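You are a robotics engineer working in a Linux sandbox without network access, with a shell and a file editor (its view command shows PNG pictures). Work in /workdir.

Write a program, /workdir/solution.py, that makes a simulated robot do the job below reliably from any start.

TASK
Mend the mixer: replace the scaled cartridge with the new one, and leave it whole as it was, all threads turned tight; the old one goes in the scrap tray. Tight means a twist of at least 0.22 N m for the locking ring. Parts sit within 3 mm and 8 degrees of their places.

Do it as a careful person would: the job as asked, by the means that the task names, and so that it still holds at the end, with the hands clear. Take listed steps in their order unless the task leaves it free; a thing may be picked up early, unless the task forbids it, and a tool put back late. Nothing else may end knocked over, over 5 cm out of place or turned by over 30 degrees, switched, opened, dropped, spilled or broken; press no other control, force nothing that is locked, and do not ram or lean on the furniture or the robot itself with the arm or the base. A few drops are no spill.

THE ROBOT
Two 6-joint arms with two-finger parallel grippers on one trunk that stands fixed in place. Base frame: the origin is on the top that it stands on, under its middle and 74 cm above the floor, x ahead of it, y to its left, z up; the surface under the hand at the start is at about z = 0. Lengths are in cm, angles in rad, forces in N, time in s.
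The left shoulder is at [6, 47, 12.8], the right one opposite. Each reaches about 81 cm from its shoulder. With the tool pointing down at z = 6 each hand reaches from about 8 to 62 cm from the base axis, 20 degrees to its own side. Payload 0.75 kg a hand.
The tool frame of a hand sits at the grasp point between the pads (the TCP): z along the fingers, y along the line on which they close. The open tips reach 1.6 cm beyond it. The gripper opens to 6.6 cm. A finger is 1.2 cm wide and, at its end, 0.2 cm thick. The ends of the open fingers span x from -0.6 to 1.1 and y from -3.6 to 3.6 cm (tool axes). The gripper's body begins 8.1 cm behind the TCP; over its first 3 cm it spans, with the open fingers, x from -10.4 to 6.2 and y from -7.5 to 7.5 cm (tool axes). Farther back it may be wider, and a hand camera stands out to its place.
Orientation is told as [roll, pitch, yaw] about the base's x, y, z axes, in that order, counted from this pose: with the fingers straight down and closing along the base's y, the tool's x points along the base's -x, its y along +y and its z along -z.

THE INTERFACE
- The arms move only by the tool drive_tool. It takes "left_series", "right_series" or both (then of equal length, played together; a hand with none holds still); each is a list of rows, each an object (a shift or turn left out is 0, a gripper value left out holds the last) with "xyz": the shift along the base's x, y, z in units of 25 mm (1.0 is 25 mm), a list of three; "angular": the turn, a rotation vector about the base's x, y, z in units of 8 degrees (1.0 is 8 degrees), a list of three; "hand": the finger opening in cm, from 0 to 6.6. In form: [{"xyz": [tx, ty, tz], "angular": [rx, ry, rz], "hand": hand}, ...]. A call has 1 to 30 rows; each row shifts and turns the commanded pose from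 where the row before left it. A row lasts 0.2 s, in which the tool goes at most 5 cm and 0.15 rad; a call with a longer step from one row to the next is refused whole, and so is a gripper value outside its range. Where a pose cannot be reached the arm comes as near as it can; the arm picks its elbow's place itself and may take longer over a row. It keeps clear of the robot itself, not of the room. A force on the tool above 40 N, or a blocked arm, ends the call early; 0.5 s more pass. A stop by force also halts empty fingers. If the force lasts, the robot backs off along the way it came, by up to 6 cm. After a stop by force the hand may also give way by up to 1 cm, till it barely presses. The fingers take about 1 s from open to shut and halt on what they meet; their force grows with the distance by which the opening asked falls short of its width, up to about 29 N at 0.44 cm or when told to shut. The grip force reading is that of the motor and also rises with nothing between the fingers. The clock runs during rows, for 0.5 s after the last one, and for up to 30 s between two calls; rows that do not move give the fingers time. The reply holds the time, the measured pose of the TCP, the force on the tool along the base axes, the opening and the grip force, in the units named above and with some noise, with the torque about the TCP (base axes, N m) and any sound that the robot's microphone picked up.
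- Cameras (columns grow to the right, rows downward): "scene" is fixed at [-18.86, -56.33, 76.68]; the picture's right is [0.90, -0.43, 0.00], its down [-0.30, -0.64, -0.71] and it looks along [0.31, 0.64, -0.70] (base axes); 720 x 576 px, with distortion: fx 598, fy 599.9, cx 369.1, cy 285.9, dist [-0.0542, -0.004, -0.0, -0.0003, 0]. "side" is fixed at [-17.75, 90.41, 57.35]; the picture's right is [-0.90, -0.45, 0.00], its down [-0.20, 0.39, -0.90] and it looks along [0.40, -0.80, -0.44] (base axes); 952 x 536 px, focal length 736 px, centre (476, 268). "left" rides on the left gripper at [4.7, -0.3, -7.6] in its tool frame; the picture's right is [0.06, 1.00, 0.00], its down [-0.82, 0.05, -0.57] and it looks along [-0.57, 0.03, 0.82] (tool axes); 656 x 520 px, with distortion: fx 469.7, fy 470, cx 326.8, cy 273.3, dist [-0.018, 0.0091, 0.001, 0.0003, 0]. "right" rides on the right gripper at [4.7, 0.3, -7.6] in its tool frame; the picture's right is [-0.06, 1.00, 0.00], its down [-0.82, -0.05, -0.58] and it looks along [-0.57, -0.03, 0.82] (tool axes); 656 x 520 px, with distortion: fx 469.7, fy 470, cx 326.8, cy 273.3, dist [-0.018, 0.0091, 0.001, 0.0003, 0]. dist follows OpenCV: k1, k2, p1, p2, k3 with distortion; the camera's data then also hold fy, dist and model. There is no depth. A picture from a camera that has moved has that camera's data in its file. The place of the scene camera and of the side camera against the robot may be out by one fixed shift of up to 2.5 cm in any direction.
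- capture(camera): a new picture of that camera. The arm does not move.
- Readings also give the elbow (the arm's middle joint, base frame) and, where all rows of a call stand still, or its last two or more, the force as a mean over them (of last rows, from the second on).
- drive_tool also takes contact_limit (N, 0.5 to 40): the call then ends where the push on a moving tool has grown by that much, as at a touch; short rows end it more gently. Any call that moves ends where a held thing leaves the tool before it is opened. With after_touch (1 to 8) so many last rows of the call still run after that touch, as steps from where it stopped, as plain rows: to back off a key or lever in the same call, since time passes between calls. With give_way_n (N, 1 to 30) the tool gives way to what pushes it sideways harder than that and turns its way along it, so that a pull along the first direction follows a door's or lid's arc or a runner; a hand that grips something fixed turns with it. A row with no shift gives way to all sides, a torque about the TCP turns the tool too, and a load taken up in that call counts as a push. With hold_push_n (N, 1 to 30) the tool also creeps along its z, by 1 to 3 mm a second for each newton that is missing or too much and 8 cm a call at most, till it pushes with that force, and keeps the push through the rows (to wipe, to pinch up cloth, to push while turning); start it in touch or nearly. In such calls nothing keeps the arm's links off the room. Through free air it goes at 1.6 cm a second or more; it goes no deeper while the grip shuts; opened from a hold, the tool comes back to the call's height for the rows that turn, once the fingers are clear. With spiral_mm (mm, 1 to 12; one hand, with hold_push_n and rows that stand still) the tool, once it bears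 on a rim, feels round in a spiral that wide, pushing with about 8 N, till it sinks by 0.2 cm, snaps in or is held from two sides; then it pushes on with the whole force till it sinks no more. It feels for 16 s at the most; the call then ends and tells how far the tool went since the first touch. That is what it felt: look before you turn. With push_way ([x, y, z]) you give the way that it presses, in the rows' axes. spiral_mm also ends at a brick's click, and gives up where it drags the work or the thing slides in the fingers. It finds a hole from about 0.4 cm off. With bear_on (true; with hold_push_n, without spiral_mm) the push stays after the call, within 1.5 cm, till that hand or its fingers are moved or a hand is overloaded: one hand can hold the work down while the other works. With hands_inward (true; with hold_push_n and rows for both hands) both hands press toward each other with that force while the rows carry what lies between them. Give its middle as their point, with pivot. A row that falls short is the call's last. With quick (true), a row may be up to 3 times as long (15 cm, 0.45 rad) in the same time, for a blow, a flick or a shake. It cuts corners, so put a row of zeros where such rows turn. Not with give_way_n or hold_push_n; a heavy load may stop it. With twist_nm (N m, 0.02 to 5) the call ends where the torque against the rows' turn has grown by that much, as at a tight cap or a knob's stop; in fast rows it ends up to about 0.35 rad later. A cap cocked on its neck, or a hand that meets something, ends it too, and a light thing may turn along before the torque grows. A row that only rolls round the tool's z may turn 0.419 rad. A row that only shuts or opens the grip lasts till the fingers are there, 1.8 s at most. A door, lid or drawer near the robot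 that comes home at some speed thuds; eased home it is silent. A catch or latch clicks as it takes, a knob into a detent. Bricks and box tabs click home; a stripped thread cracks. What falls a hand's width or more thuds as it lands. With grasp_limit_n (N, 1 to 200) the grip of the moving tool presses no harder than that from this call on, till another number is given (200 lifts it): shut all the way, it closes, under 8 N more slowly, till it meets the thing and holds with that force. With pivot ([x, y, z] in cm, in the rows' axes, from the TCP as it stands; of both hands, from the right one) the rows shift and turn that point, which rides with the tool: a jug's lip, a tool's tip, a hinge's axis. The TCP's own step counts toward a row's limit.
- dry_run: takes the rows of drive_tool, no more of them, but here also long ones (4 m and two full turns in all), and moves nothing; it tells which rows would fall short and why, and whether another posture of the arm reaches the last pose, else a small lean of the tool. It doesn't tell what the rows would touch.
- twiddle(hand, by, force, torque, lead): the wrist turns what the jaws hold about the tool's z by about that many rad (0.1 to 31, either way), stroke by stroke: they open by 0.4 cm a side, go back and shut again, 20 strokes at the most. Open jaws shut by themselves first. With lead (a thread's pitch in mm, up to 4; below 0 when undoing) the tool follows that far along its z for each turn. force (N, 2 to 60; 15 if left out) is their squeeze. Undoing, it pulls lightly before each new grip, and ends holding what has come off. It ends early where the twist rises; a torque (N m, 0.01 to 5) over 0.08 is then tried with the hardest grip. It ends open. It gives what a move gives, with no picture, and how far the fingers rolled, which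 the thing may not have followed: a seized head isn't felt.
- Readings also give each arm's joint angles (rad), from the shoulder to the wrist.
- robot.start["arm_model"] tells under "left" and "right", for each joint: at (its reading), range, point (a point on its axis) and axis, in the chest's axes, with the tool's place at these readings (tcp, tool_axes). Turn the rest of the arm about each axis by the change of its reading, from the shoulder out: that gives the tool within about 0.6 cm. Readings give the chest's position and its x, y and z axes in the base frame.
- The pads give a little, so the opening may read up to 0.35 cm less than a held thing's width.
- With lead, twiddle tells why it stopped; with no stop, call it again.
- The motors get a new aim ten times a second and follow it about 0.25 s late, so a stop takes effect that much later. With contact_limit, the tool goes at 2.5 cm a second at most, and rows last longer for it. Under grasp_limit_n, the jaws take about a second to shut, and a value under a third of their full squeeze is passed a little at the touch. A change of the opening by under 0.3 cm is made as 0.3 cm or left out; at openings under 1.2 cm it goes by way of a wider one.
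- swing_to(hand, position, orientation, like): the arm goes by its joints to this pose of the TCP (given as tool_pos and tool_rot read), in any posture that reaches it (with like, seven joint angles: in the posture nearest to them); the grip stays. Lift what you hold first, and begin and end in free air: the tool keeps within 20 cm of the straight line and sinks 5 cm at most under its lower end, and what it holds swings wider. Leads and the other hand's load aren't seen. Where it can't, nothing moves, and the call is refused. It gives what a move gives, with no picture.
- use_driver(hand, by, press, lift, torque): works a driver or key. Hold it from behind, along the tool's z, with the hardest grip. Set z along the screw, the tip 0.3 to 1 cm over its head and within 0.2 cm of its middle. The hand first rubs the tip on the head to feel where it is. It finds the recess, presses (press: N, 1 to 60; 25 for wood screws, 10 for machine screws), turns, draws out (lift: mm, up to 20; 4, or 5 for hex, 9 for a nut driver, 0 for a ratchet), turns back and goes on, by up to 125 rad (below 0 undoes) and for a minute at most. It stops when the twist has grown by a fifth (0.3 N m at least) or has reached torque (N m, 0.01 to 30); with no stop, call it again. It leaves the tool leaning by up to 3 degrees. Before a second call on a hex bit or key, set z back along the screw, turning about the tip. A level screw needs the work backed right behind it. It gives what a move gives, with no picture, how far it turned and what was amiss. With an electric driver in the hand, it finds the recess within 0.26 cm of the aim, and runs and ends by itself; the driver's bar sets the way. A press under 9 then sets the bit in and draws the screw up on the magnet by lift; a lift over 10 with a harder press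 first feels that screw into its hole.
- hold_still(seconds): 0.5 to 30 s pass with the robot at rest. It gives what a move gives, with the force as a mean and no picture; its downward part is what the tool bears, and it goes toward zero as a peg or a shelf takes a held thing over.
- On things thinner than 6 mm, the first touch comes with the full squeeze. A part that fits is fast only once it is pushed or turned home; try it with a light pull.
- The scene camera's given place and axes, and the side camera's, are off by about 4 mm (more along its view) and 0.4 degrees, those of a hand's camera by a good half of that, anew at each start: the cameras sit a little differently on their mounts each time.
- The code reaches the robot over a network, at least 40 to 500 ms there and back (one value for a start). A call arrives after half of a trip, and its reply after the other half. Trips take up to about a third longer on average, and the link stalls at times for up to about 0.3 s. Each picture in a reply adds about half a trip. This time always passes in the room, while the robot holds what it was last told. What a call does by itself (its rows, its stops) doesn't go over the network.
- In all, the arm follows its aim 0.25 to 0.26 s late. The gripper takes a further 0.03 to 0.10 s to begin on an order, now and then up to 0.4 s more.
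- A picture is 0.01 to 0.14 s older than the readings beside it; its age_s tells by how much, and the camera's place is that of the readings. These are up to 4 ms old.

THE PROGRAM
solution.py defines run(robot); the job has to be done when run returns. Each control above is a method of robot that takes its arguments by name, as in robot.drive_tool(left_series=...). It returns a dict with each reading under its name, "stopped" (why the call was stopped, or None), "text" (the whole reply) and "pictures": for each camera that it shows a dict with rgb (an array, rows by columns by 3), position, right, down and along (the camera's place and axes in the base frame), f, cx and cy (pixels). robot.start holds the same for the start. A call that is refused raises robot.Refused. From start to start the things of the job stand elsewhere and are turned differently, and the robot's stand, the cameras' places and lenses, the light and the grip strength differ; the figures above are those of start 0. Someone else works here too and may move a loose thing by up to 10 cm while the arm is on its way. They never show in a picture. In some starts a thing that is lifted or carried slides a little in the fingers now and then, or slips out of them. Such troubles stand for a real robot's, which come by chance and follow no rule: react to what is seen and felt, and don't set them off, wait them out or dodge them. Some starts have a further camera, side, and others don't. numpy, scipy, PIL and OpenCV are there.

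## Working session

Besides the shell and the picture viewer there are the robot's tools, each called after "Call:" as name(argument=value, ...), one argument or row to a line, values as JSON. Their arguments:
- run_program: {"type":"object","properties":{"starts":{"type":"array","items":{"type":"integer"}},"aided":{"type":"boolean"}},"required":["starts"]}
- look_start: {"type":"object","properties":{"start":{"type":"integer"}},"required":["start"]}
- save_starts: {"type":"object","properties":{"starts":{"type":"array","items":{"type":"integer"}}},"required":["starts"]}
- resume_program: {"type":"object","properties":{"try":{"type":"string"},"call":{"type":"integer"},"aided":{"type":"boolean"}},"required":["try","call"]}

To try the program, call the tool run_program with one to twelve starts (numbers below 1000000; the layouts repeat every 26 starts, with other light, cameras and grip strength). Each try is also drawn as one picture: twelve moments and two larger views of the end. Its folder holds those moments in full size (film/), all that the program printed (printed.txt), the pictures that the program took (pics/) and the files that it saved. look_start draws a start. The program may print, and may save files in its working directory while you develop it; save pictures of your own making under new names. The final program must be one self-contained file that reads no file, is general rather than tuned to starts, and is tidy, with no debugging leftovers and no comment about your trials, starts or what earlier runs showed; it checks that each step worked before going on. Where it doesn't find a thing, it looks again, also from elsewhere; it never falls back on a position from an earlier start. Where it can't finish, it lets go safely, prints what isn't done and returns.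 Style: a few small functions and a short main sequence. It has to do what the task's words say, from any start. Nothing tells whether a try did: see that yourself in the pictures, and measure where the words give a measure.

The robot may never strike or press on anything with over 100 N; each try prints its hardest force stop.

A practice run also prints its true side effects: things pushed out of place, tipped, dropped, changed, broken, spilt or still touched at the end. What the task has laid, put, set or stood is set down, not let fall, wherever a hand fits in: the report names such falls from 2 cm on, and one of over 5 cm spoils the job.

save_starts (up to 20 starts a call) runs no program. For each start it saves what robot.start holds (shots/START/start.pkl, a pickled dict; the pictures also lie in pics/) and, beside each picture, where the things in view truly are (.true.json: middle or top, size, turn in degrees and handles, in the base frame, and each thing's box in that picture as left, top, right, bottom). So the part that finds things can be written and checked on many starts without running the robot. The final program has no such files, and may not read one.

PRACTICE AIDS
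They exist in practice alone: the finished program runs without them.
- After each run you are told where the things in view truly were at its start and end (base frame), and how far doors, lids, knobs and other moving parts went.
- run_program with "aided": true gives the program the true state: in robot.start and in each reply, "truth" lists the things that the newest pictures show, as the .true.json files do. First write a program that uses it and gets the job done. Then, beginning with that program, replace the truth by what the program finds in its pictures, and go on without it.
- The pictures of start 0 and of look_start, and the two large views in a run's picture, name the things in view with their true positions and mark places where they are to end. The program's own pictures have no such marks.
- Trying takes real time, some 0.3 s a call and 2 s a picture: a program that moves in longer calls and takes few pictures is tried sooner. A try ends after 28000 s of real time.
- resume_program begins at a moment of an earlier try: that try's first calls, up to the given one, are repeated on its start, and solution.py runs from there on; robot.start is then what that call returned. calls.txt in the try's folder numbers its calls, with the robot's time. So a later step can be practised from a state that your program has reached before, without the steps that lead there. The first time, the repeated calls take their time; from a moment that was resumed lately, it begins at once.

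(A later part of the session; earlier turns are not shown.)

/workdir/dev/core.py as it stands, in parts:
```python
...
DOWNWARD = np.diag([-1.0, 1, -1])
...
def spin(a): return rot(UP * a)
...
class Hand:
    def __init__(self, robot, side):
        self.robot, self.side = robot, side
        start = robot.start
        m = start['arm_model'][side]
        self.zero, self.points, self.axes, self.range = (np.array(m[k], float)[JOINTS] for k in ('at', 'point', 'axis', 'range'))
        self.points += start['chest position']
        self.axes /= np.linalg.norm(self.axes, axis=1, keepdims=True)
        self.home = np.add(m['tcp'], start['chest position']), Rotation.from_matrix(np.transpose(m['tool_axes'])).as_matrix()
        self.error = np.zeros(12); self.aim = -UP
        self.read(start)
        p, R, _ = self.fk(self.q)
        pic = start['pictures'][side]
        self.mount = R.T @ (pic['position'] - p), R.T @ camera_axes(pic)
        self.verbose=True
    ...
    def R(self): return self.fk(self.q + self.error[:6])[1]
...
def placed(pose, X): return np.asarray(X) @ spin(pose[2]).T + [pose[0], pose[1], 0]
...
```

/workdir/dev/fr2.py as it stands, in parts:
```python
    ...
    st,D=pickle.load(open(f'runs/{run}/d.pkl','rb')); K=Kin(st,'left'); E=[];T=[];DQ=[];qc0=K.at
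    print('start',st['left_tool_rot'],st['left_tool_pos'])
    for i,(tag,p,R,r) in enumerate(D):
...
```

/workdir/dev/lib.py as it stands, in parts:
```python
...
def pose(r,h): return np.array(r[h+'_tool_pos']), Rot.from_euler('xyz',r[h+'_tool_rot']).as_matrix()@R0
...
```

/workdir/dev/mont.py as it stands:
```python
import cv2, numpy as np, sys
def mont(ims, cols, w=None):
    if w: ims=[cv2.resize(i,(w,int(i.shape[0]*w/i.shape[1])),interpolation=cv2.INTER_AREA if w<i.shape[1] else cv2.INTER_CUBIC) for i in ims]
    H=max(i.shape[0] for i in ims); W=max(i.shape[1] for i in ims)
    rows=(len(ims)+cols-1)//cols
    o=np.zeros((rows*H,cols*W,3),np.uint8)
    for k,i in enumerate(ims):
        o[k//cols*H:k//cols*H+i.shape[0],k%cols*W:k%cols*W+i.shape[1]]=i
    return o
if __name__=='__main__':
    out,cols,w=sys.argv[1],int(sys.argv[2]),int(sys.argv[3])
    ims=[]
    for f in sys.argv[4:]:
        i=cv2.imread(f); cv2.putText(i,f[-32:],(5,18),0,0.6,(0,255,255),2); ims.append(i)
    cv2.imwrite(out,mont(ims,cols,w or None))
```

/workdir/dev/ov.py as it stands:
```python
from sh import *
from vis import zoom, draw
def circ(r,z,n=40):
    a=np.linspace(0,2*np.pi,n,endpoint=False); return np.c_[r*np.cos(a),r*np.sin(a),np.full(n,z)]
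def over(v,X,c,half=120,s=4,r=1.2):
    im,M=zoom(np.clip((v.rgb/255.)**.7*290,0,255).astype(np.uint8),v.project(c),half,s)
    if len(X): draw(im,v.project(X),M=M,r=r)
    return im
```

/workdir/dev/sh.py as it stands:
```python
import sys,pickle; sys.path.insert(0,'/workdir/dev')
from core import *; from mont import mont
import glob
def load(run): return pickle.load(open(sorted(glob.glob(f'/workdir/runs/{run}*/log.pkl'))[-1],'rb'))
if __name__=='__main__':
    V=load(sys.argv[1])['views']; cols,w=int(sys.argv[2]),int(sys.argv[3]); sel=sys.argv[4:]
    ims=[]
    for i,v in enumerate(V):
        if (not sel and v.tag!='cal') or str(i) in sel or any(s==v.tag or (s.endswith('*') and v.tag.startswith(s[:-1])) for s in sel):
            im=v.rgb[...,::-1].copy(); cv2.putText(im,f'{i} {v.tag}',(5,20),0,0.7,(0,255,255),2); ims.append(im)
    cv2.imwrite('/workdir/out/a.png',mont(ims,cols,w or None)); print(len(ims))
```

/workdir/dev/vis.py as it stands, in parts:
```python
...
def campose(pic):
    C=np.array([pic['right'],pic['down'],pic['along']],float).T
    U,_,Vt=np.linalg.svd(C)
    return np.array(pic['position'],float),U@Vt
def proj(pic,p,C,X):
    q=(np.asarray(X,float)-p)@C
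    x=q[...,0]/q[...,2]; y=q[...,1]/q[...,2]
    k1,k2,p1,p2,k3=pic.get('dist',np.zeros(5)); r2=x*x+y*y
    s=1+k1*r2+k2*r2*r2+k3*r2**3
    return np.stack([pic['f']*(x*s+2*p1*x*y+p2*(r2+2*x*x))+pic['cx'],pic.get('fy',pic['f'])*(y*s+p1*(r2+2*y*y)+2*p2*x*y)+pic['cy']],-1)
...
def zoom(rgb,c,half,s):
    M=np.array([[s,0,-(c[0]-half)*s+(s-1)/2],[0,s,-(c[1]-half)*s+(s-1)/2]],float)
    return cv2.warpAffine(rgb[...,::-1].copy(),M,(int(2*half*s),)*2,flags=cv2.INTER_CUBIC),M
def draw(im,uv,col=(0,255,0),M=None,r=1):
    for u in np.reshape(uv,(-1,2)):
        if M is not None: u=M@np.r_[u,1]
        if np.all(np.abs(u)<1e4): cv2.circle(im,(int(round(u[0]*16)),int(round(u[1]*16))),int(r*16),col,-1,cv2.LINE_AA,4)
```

View /workdir/out/a.png

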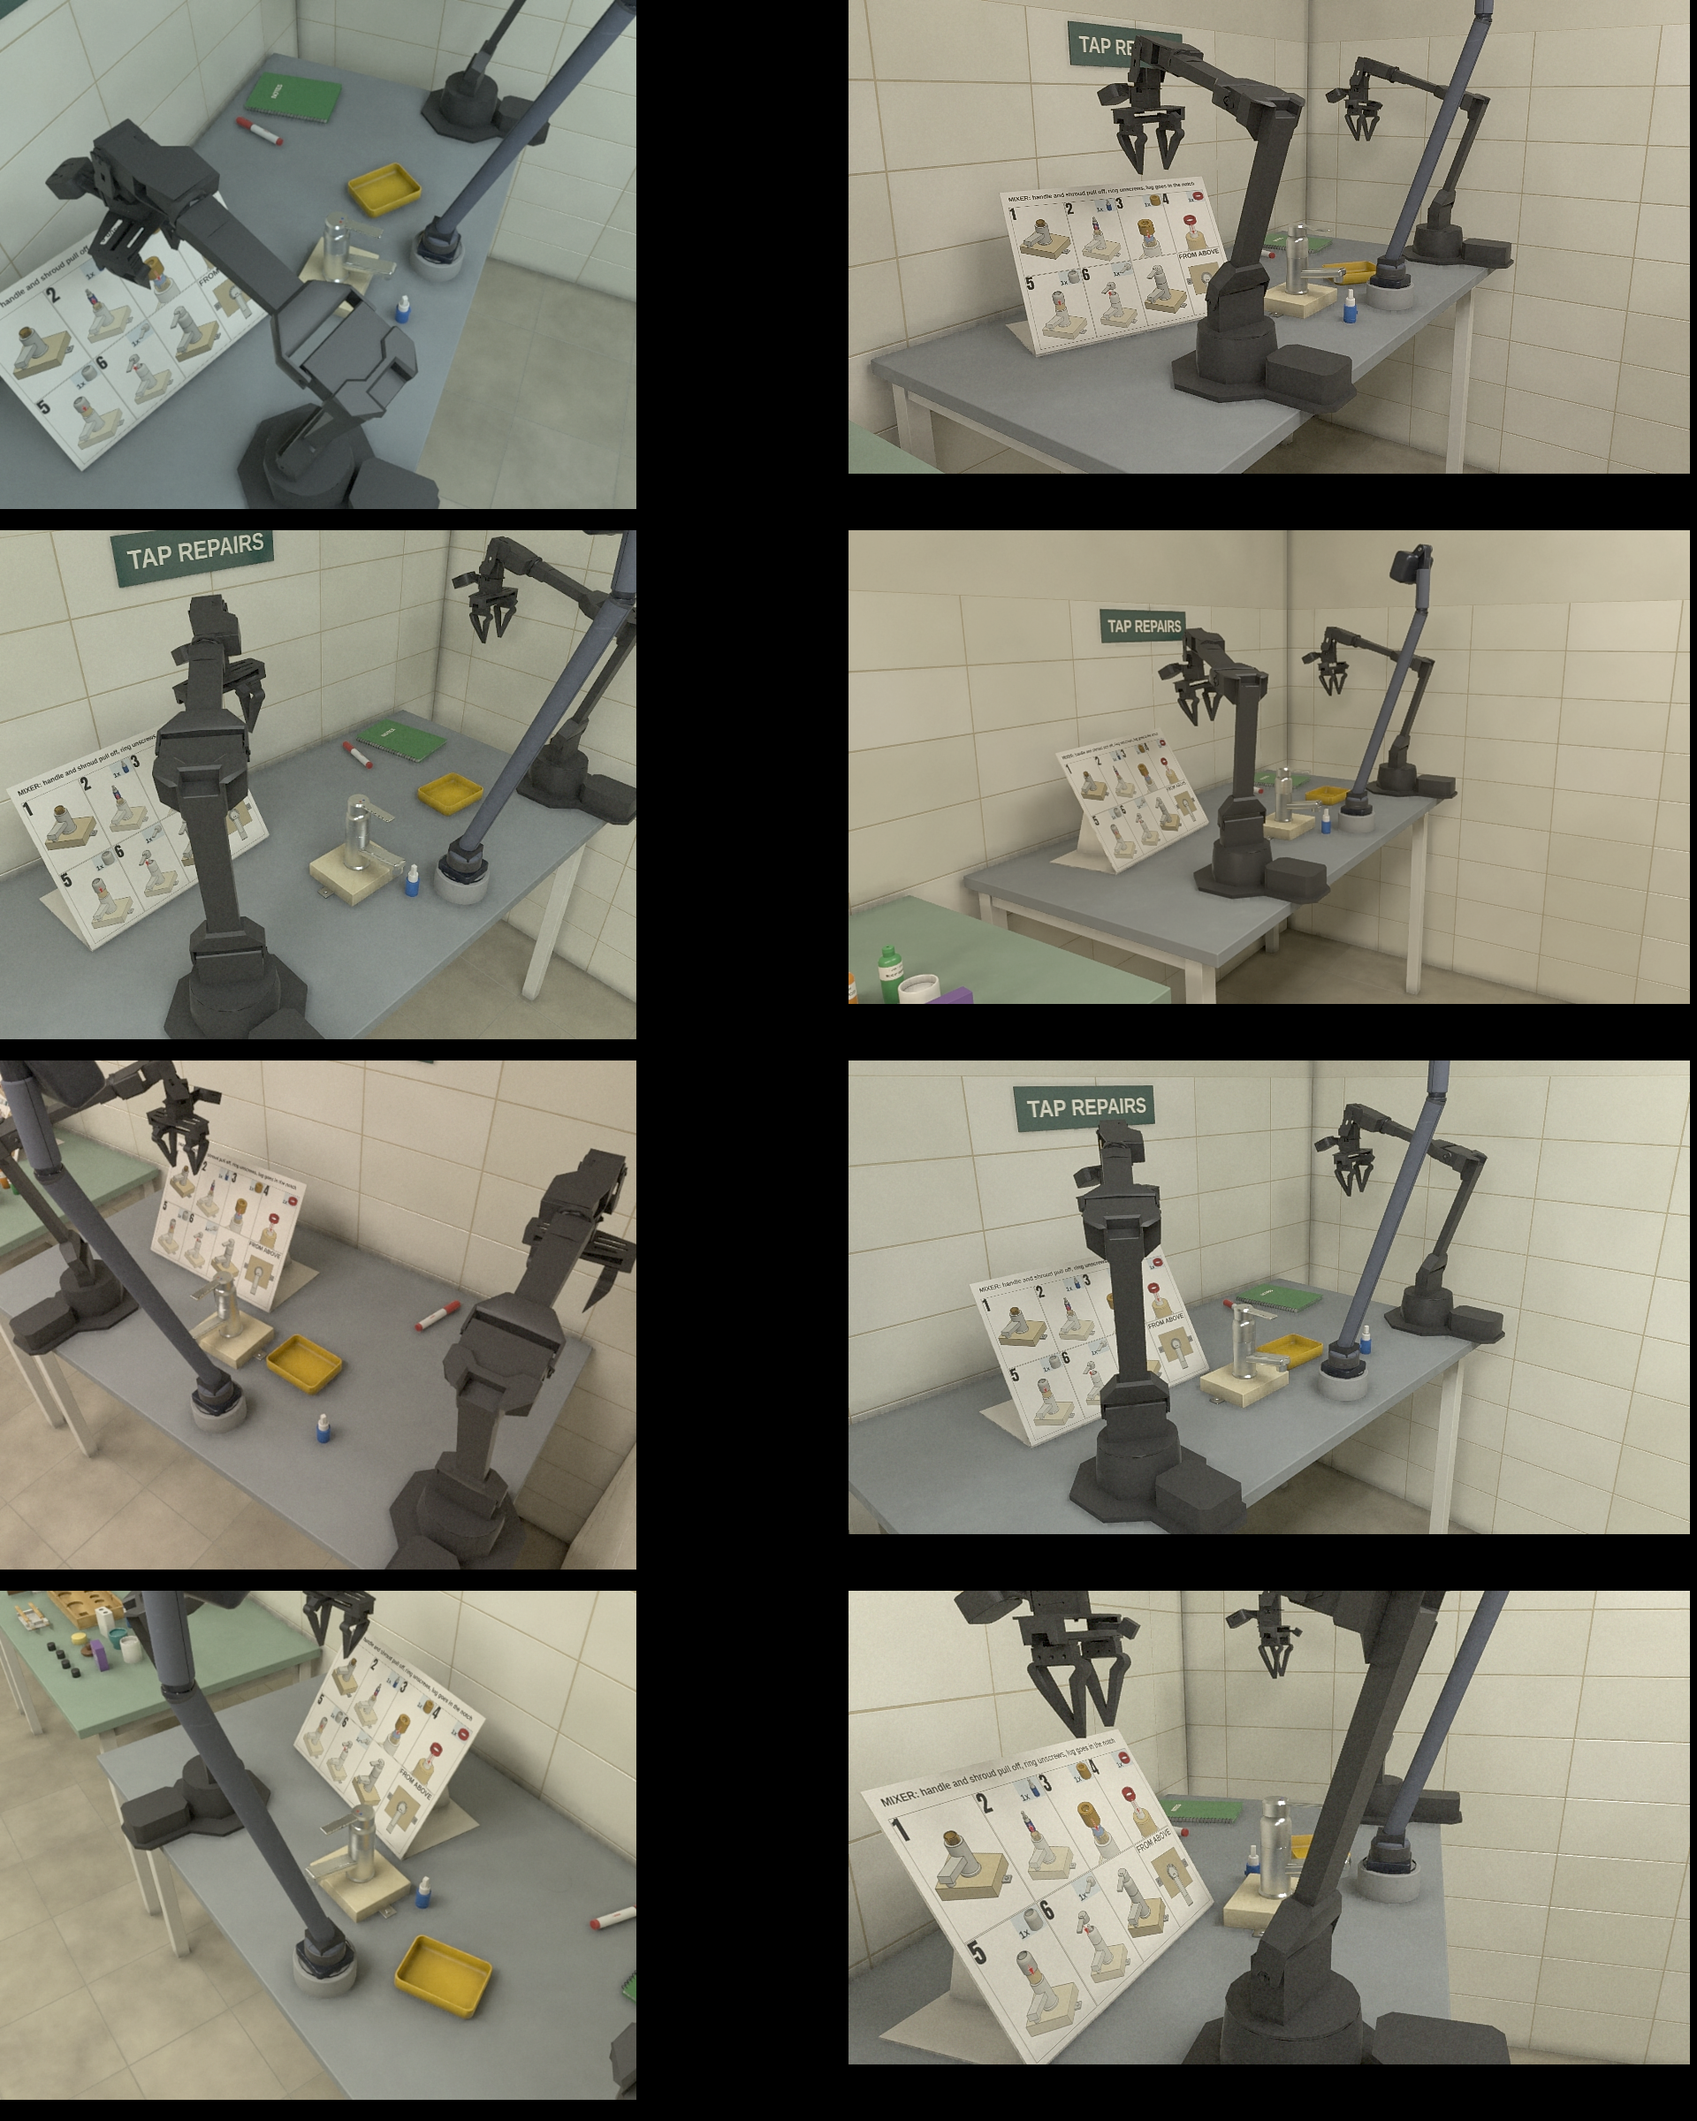

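```bash
cd /workdir && python3 - <<'E'
import pickle,cv2,numpy as np,sys
sys.path.insert(0,'dev')
from vis import *
from core import DOWNWARD
ims=[]
best=[]
for s in range(20):
    st=pickle.load(open(f'shots/{s}/start.pkl','rb'))
    for c in ('scene','side'):
      if c in st['pictures']:
        pic=st['pictures'][c]; p,C=campose(pic)
        for side in ('left','right'):
            t=np.array(st[side+'_tool_pos']); u=proj(pic,p,C,t+[0,0,7]); d=t+[0,0,7]-p; h,w=pic['rgb'].shape[:2]
            if 60<u[0]<w-60 and 70<u[1]<h-60: best.append((abs(d[2])/np.linalg.norm(d),s,c,side,np.degrees(np.arctan2(d[1],d[0])),np.linalg.norm(d)/pic['f']))
best.sort()
for b in best[:16]: print(b)
for _,s,c,side,az,sc in best[:12]:
    st=pickle.load(open(f'shots/{s}/start.pkl','rb')); pic=st['pictures'][c]; p,C=campose(pic)
    t=np.array(st[side+'_tool_pos']); R=Rot.from_euler('xyz',st[side+'_tool_rot']).as_matrix()@DOWNWARD
    im,M=zoom(np.clip((pic['rgb']/255.)**.5*270,0,255).astype(np.uint8),proj(pic,p,C,t+[0,0,8]),15/sc,sc*16)
    X=np.array([[0,y*k,z] for k in(1,-1) for y,z in((3.5,1.6),(5.8,-4.5))]+[[x,y,-8.1] for x in(-2.5,2.5) for y in(-7.5,7.5)]+[[-10.4,0,-11],[6.2,0,-8.1]])
    draw(im,proj(pic,p,C,t+X@R.T),M=M,r=3); cv2.putText(im,f'{s} {side} az{az:.0f}',(5,20),0,.6,(0,0,255),2); ims.append(im)
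cv2.imwrite('out/a.png',mont(ims,4,None))
E
```

```text
(np.float64(0.010792738303946156), 6, 'side', 'right', np.float64(-54.55727026547124), np.float64(0.2667776322961261))
(np.float64(0.01989118376679519), 6, 'side', 'left', np.float64(-39.15031248326742), np.float64(0.19527677899345214))
(np.float64(0.021396381249675196), 9, 'side', 'right', np.float64(-66.007043753235), np.float64(0.2101032960497316))
(np.float64(0.0226216232083704), 16, 'side', 'left', np.float64(-59.28142764233995), np.float64(0.09247746004847542))
(np.float64(0.023714347828454038), 10, 'side', 'right', np.float64(-66.25375448810583), np.float64(0.1666583212837704))
(np.float64(0.027257966453275415), 13, 'side', 'right', np.float64(-64.76593099983175), np.float64(0.26158392394882285))
(np.float64(0.028808000918681916), 10, 'side', 'left', np.float64(-62.639840599925805), np.float64(0.1414338397336236))
(np.float64(0.043244239672762606), 9, 'side', 'left', np.float64(-45.986475590091395), np.float64(0.1256252459922493))
(np.float64(0.04897153129655941), 13, 'side', 'left', np.float64(-46.69175997475957), np.float64(0.1625171251666517))
(np.float64(0.05118843706499048), 17, 'side', 'right', np.float64(-89.95411356663305), np.float64(0.23772854906705532))
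(np.float64(0.05569573605658798), 3, 'side', 'right', np.float64(-40.55582479832129), np.float64(0.24726417999461697))
(np.float64(0.056102454066151095), 3, 'side', 'left', np.float64(-17.232785497581663), np.float64(0.1982655423927988))
(np.float64(0.05801725422213685), 7, 'side', 'right', np.float64(-56.70461883344197), np.float64(0.25141565104711694))
(np.float64(0.06532736319910361), 18, 'side', 'right', np.float64(-63.921021509791935), np.float64(0.3085204607692746))
(np.float64(0.06562592987180081), 12, 'side', 'left', np.float64(-75.67358883477381), np.float64(0.11408696842875736))
(np.float64(0.09047812574880336), 7, 'side', 'left', np.float64(-30.698939693248832), np.float64(0.16091494801088982))
```

View /workdir/out/a.png

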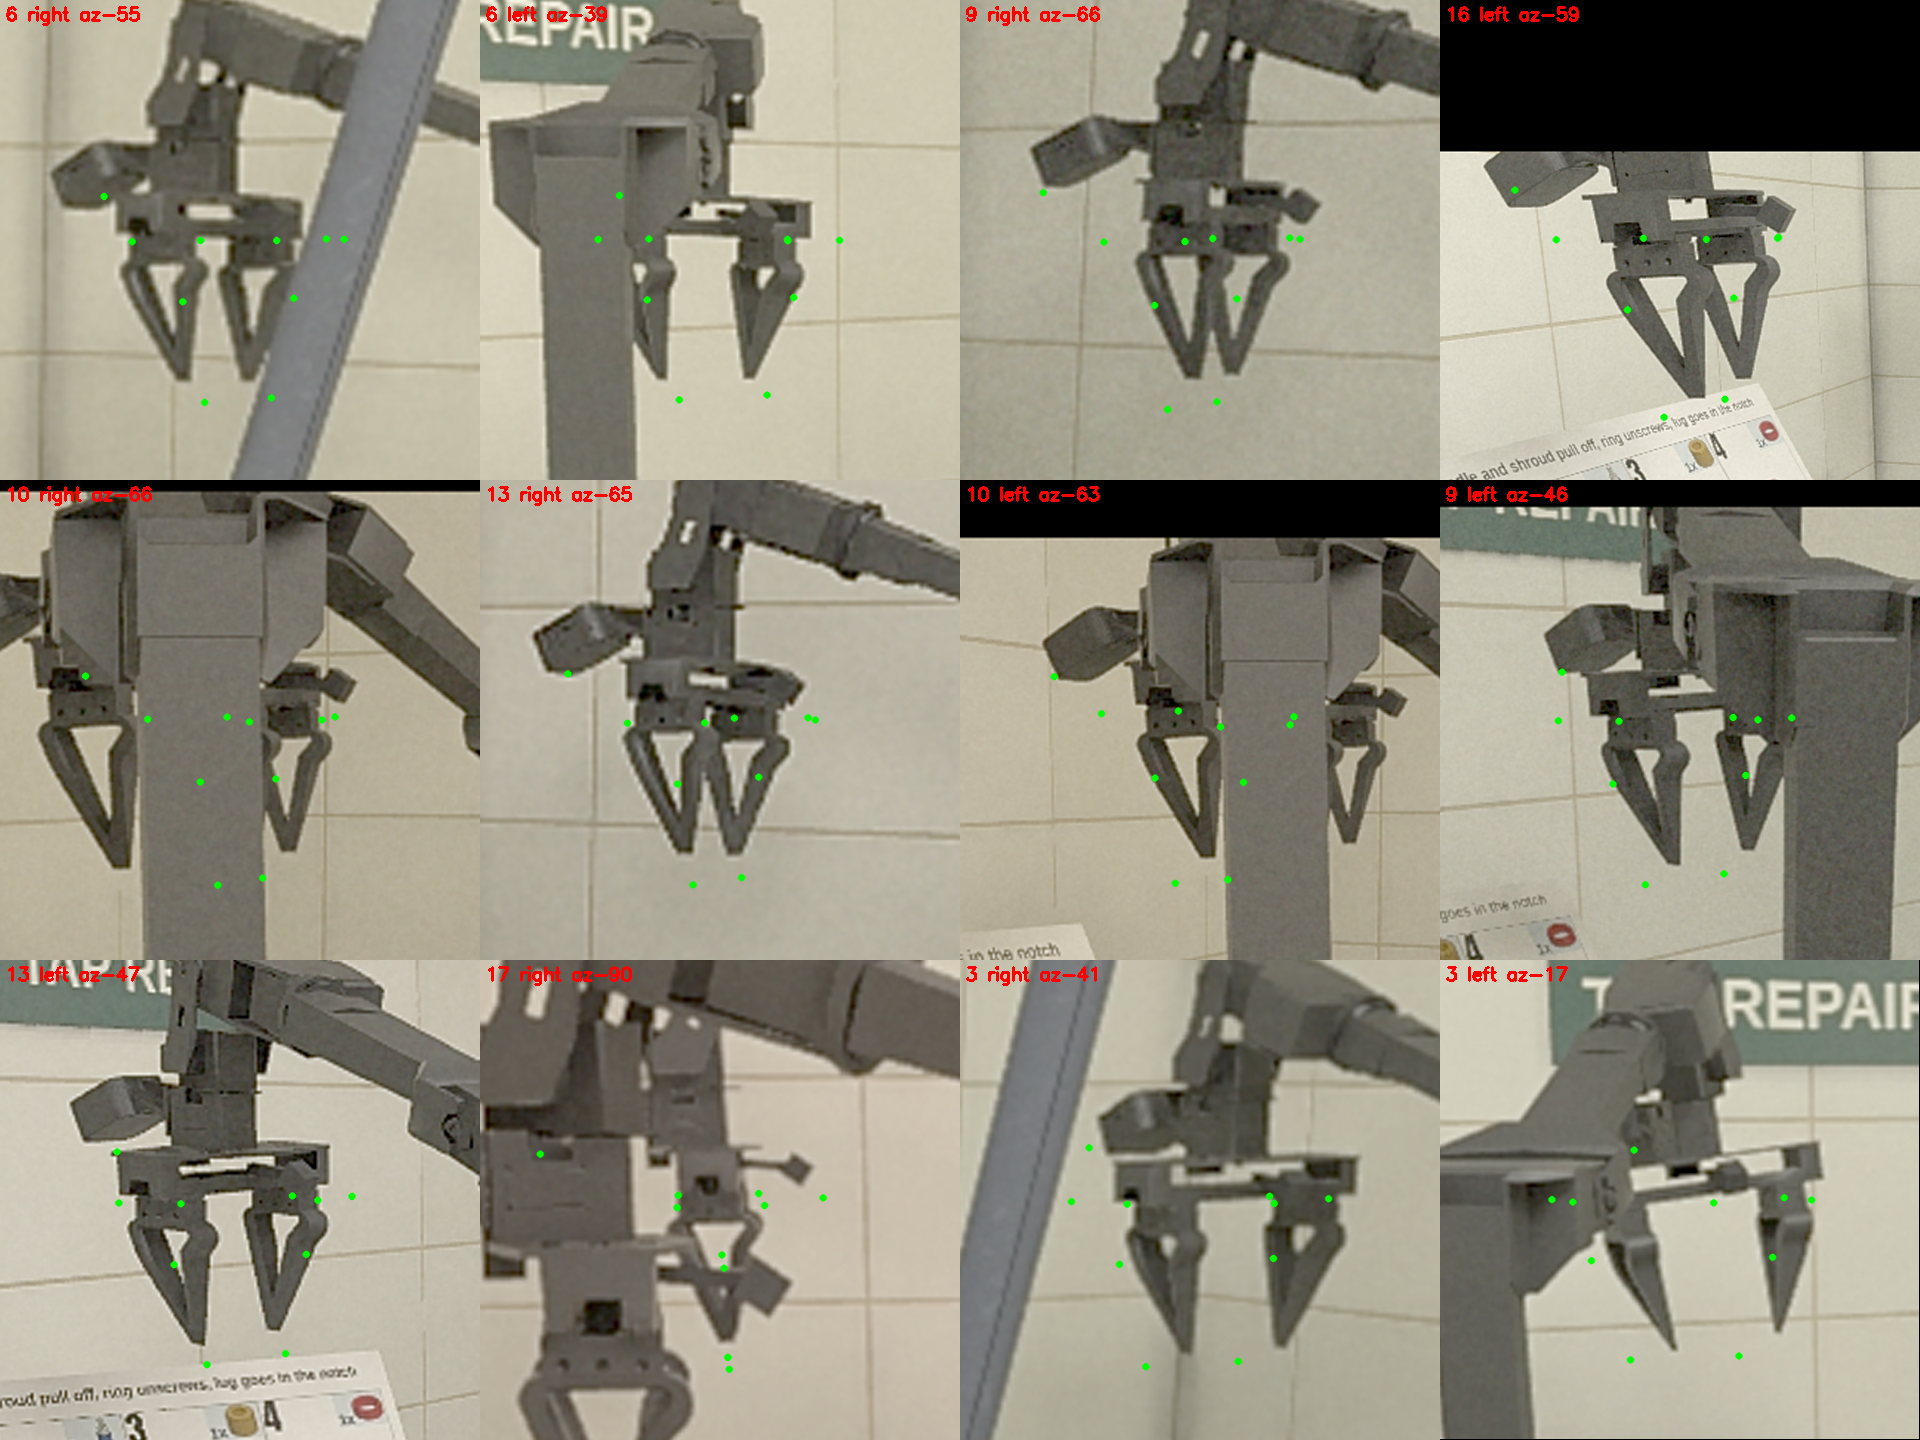

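```bash
cd /workdir
python3 - <<'E'
import sys; sys.path.insert(0,'dev')
from sh import *
for run in ('009',):
  d=load(run); print(d['pose'])
  for i,v in enumerate(d['views']): print(i,v.tag,v.tcp,end=' | ')
E
python3 dev/sh.py 009 6 328
```

```text
[15.32 11.62  0.01]
0 cal [ 8.77 13.01 30.01] | 1 cal [11.74  8.92 22.73] | 2 cal [10.3 12.6 21.5] | 3 cal [12.82 20.1  28.19] | 4 cal [19.67 17.09 23.62] | 5 cal [15.91 18.26 21.18] | 6 cal [10.6  15.97 25.14] | 7 handle at [15.36 11.66 17.21] | 8 handle grip [15.37 11.7  17.15] | 9 handle lift [15.4  11.52 25.01] | 10 handle left [11.2  29.33  7.45] | 11 shroud at [15.29 11.65 13.44] | 12 shroud grip [15.31 11.69 13.42] | 13 shroud lift [15.37 11.4  21.04] | 14 shroud left [25.09 16.15  7.7 ] | 15 limiter at [15.41 11.59 15.69] | 16 limiter grip [15.41 11.62 15.69] | 17 limiter lift [15.42 11.37 23.54] | 18 limiter left [25.51  8.61  5.9 ] | 19 ringoff [15.3  11.45 14.35] | 20 ring lift [15.46 11.49 21.59] | 21 ring left [26.77 -1.03  7.61] | 22 noring [14.56 11.51 18.34] | 23 noring [15.02 13.69 18.66] | 24 cart at [15.33 11.64 14.65] | 25 scaled lift [15.31 11.57 22.1 ] | 26 scaled left [ 7.3  22.97  9.77] | 27 empty [14.13 11.49 17.06] | 28 empty [15.55 13.21 16.57] | 22
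```

View /workdir/out/a.png

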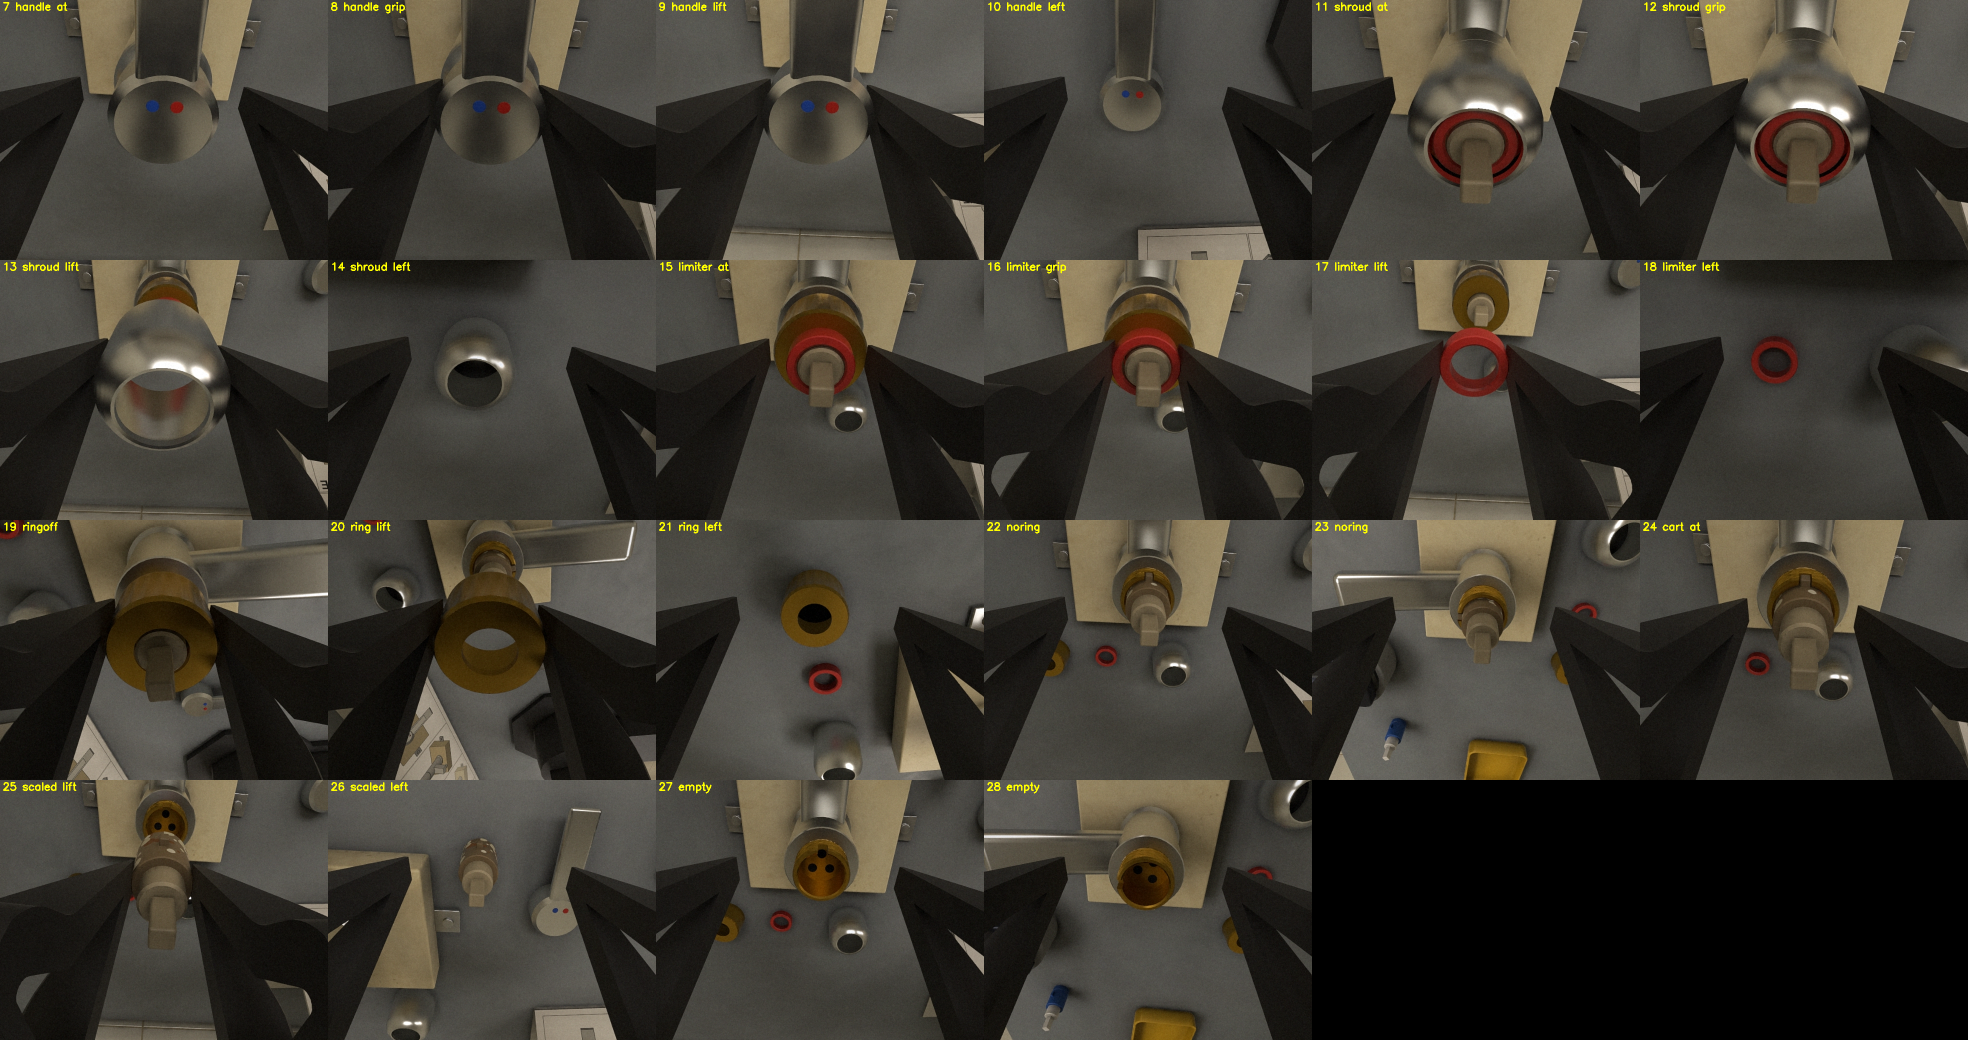

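```bash
cd /workdir && cat > dev/g1.py <<'E'
from ov import *
d=load('009'); V=d['views']; pose=d['pose']; M=placed(pose,[0,0,0])
def show(i,circles,z0,half=130,extra=None,c=None):
    v=V[i]; c=M if c is None else c
    X=np.vstack([circ(r,z+z0,24) for r,z in circles]+([np.array(extra)+[0,0,z0]] if extra is not None else []))@spin(pose[2]).T+c
    return over(v,X,c+UP*(z0+np.mean([z for r,z in circles])),half,640/2/half,1.3)
sq=[[x,y,z] for x in(-.4,.4) for y in(-.4,.4) for z in (6.6,4.95)]
ims=[show(7,[(1.68,2.3),(2,2.0)],15.3,150,[[x,y,2.3] for x in(-2,-3,-4) for y in(-.9,.9)]+list(DOTS-[0,0,15.3])),
show(11,[(1.4,4.4),(1.5,4.4),(2.3,0),(2.3,3)],10.8,180),
show(15,[(1.3,0),(1.2,.9),(.9,.9),(1.95,0)],14,120),
show(22,[(1.25,3.1),(.85,3.1),(.85,4.95),(1.58,2.05)],10.2,90,sq),
show(24,[(1.25,3.1),(.85,3.1),(.85,4.95),(1.58,2.05),(2.3,.6)],10.2,140,sq),
show(27,[(1.33,2.05),(1.58,2.05),(2.3,.6)],10.2,100)]
cv2.imwrite('out/a.png',mont(ims,3))
E
python3 dev/g1.py
```

```text
(no output)
```

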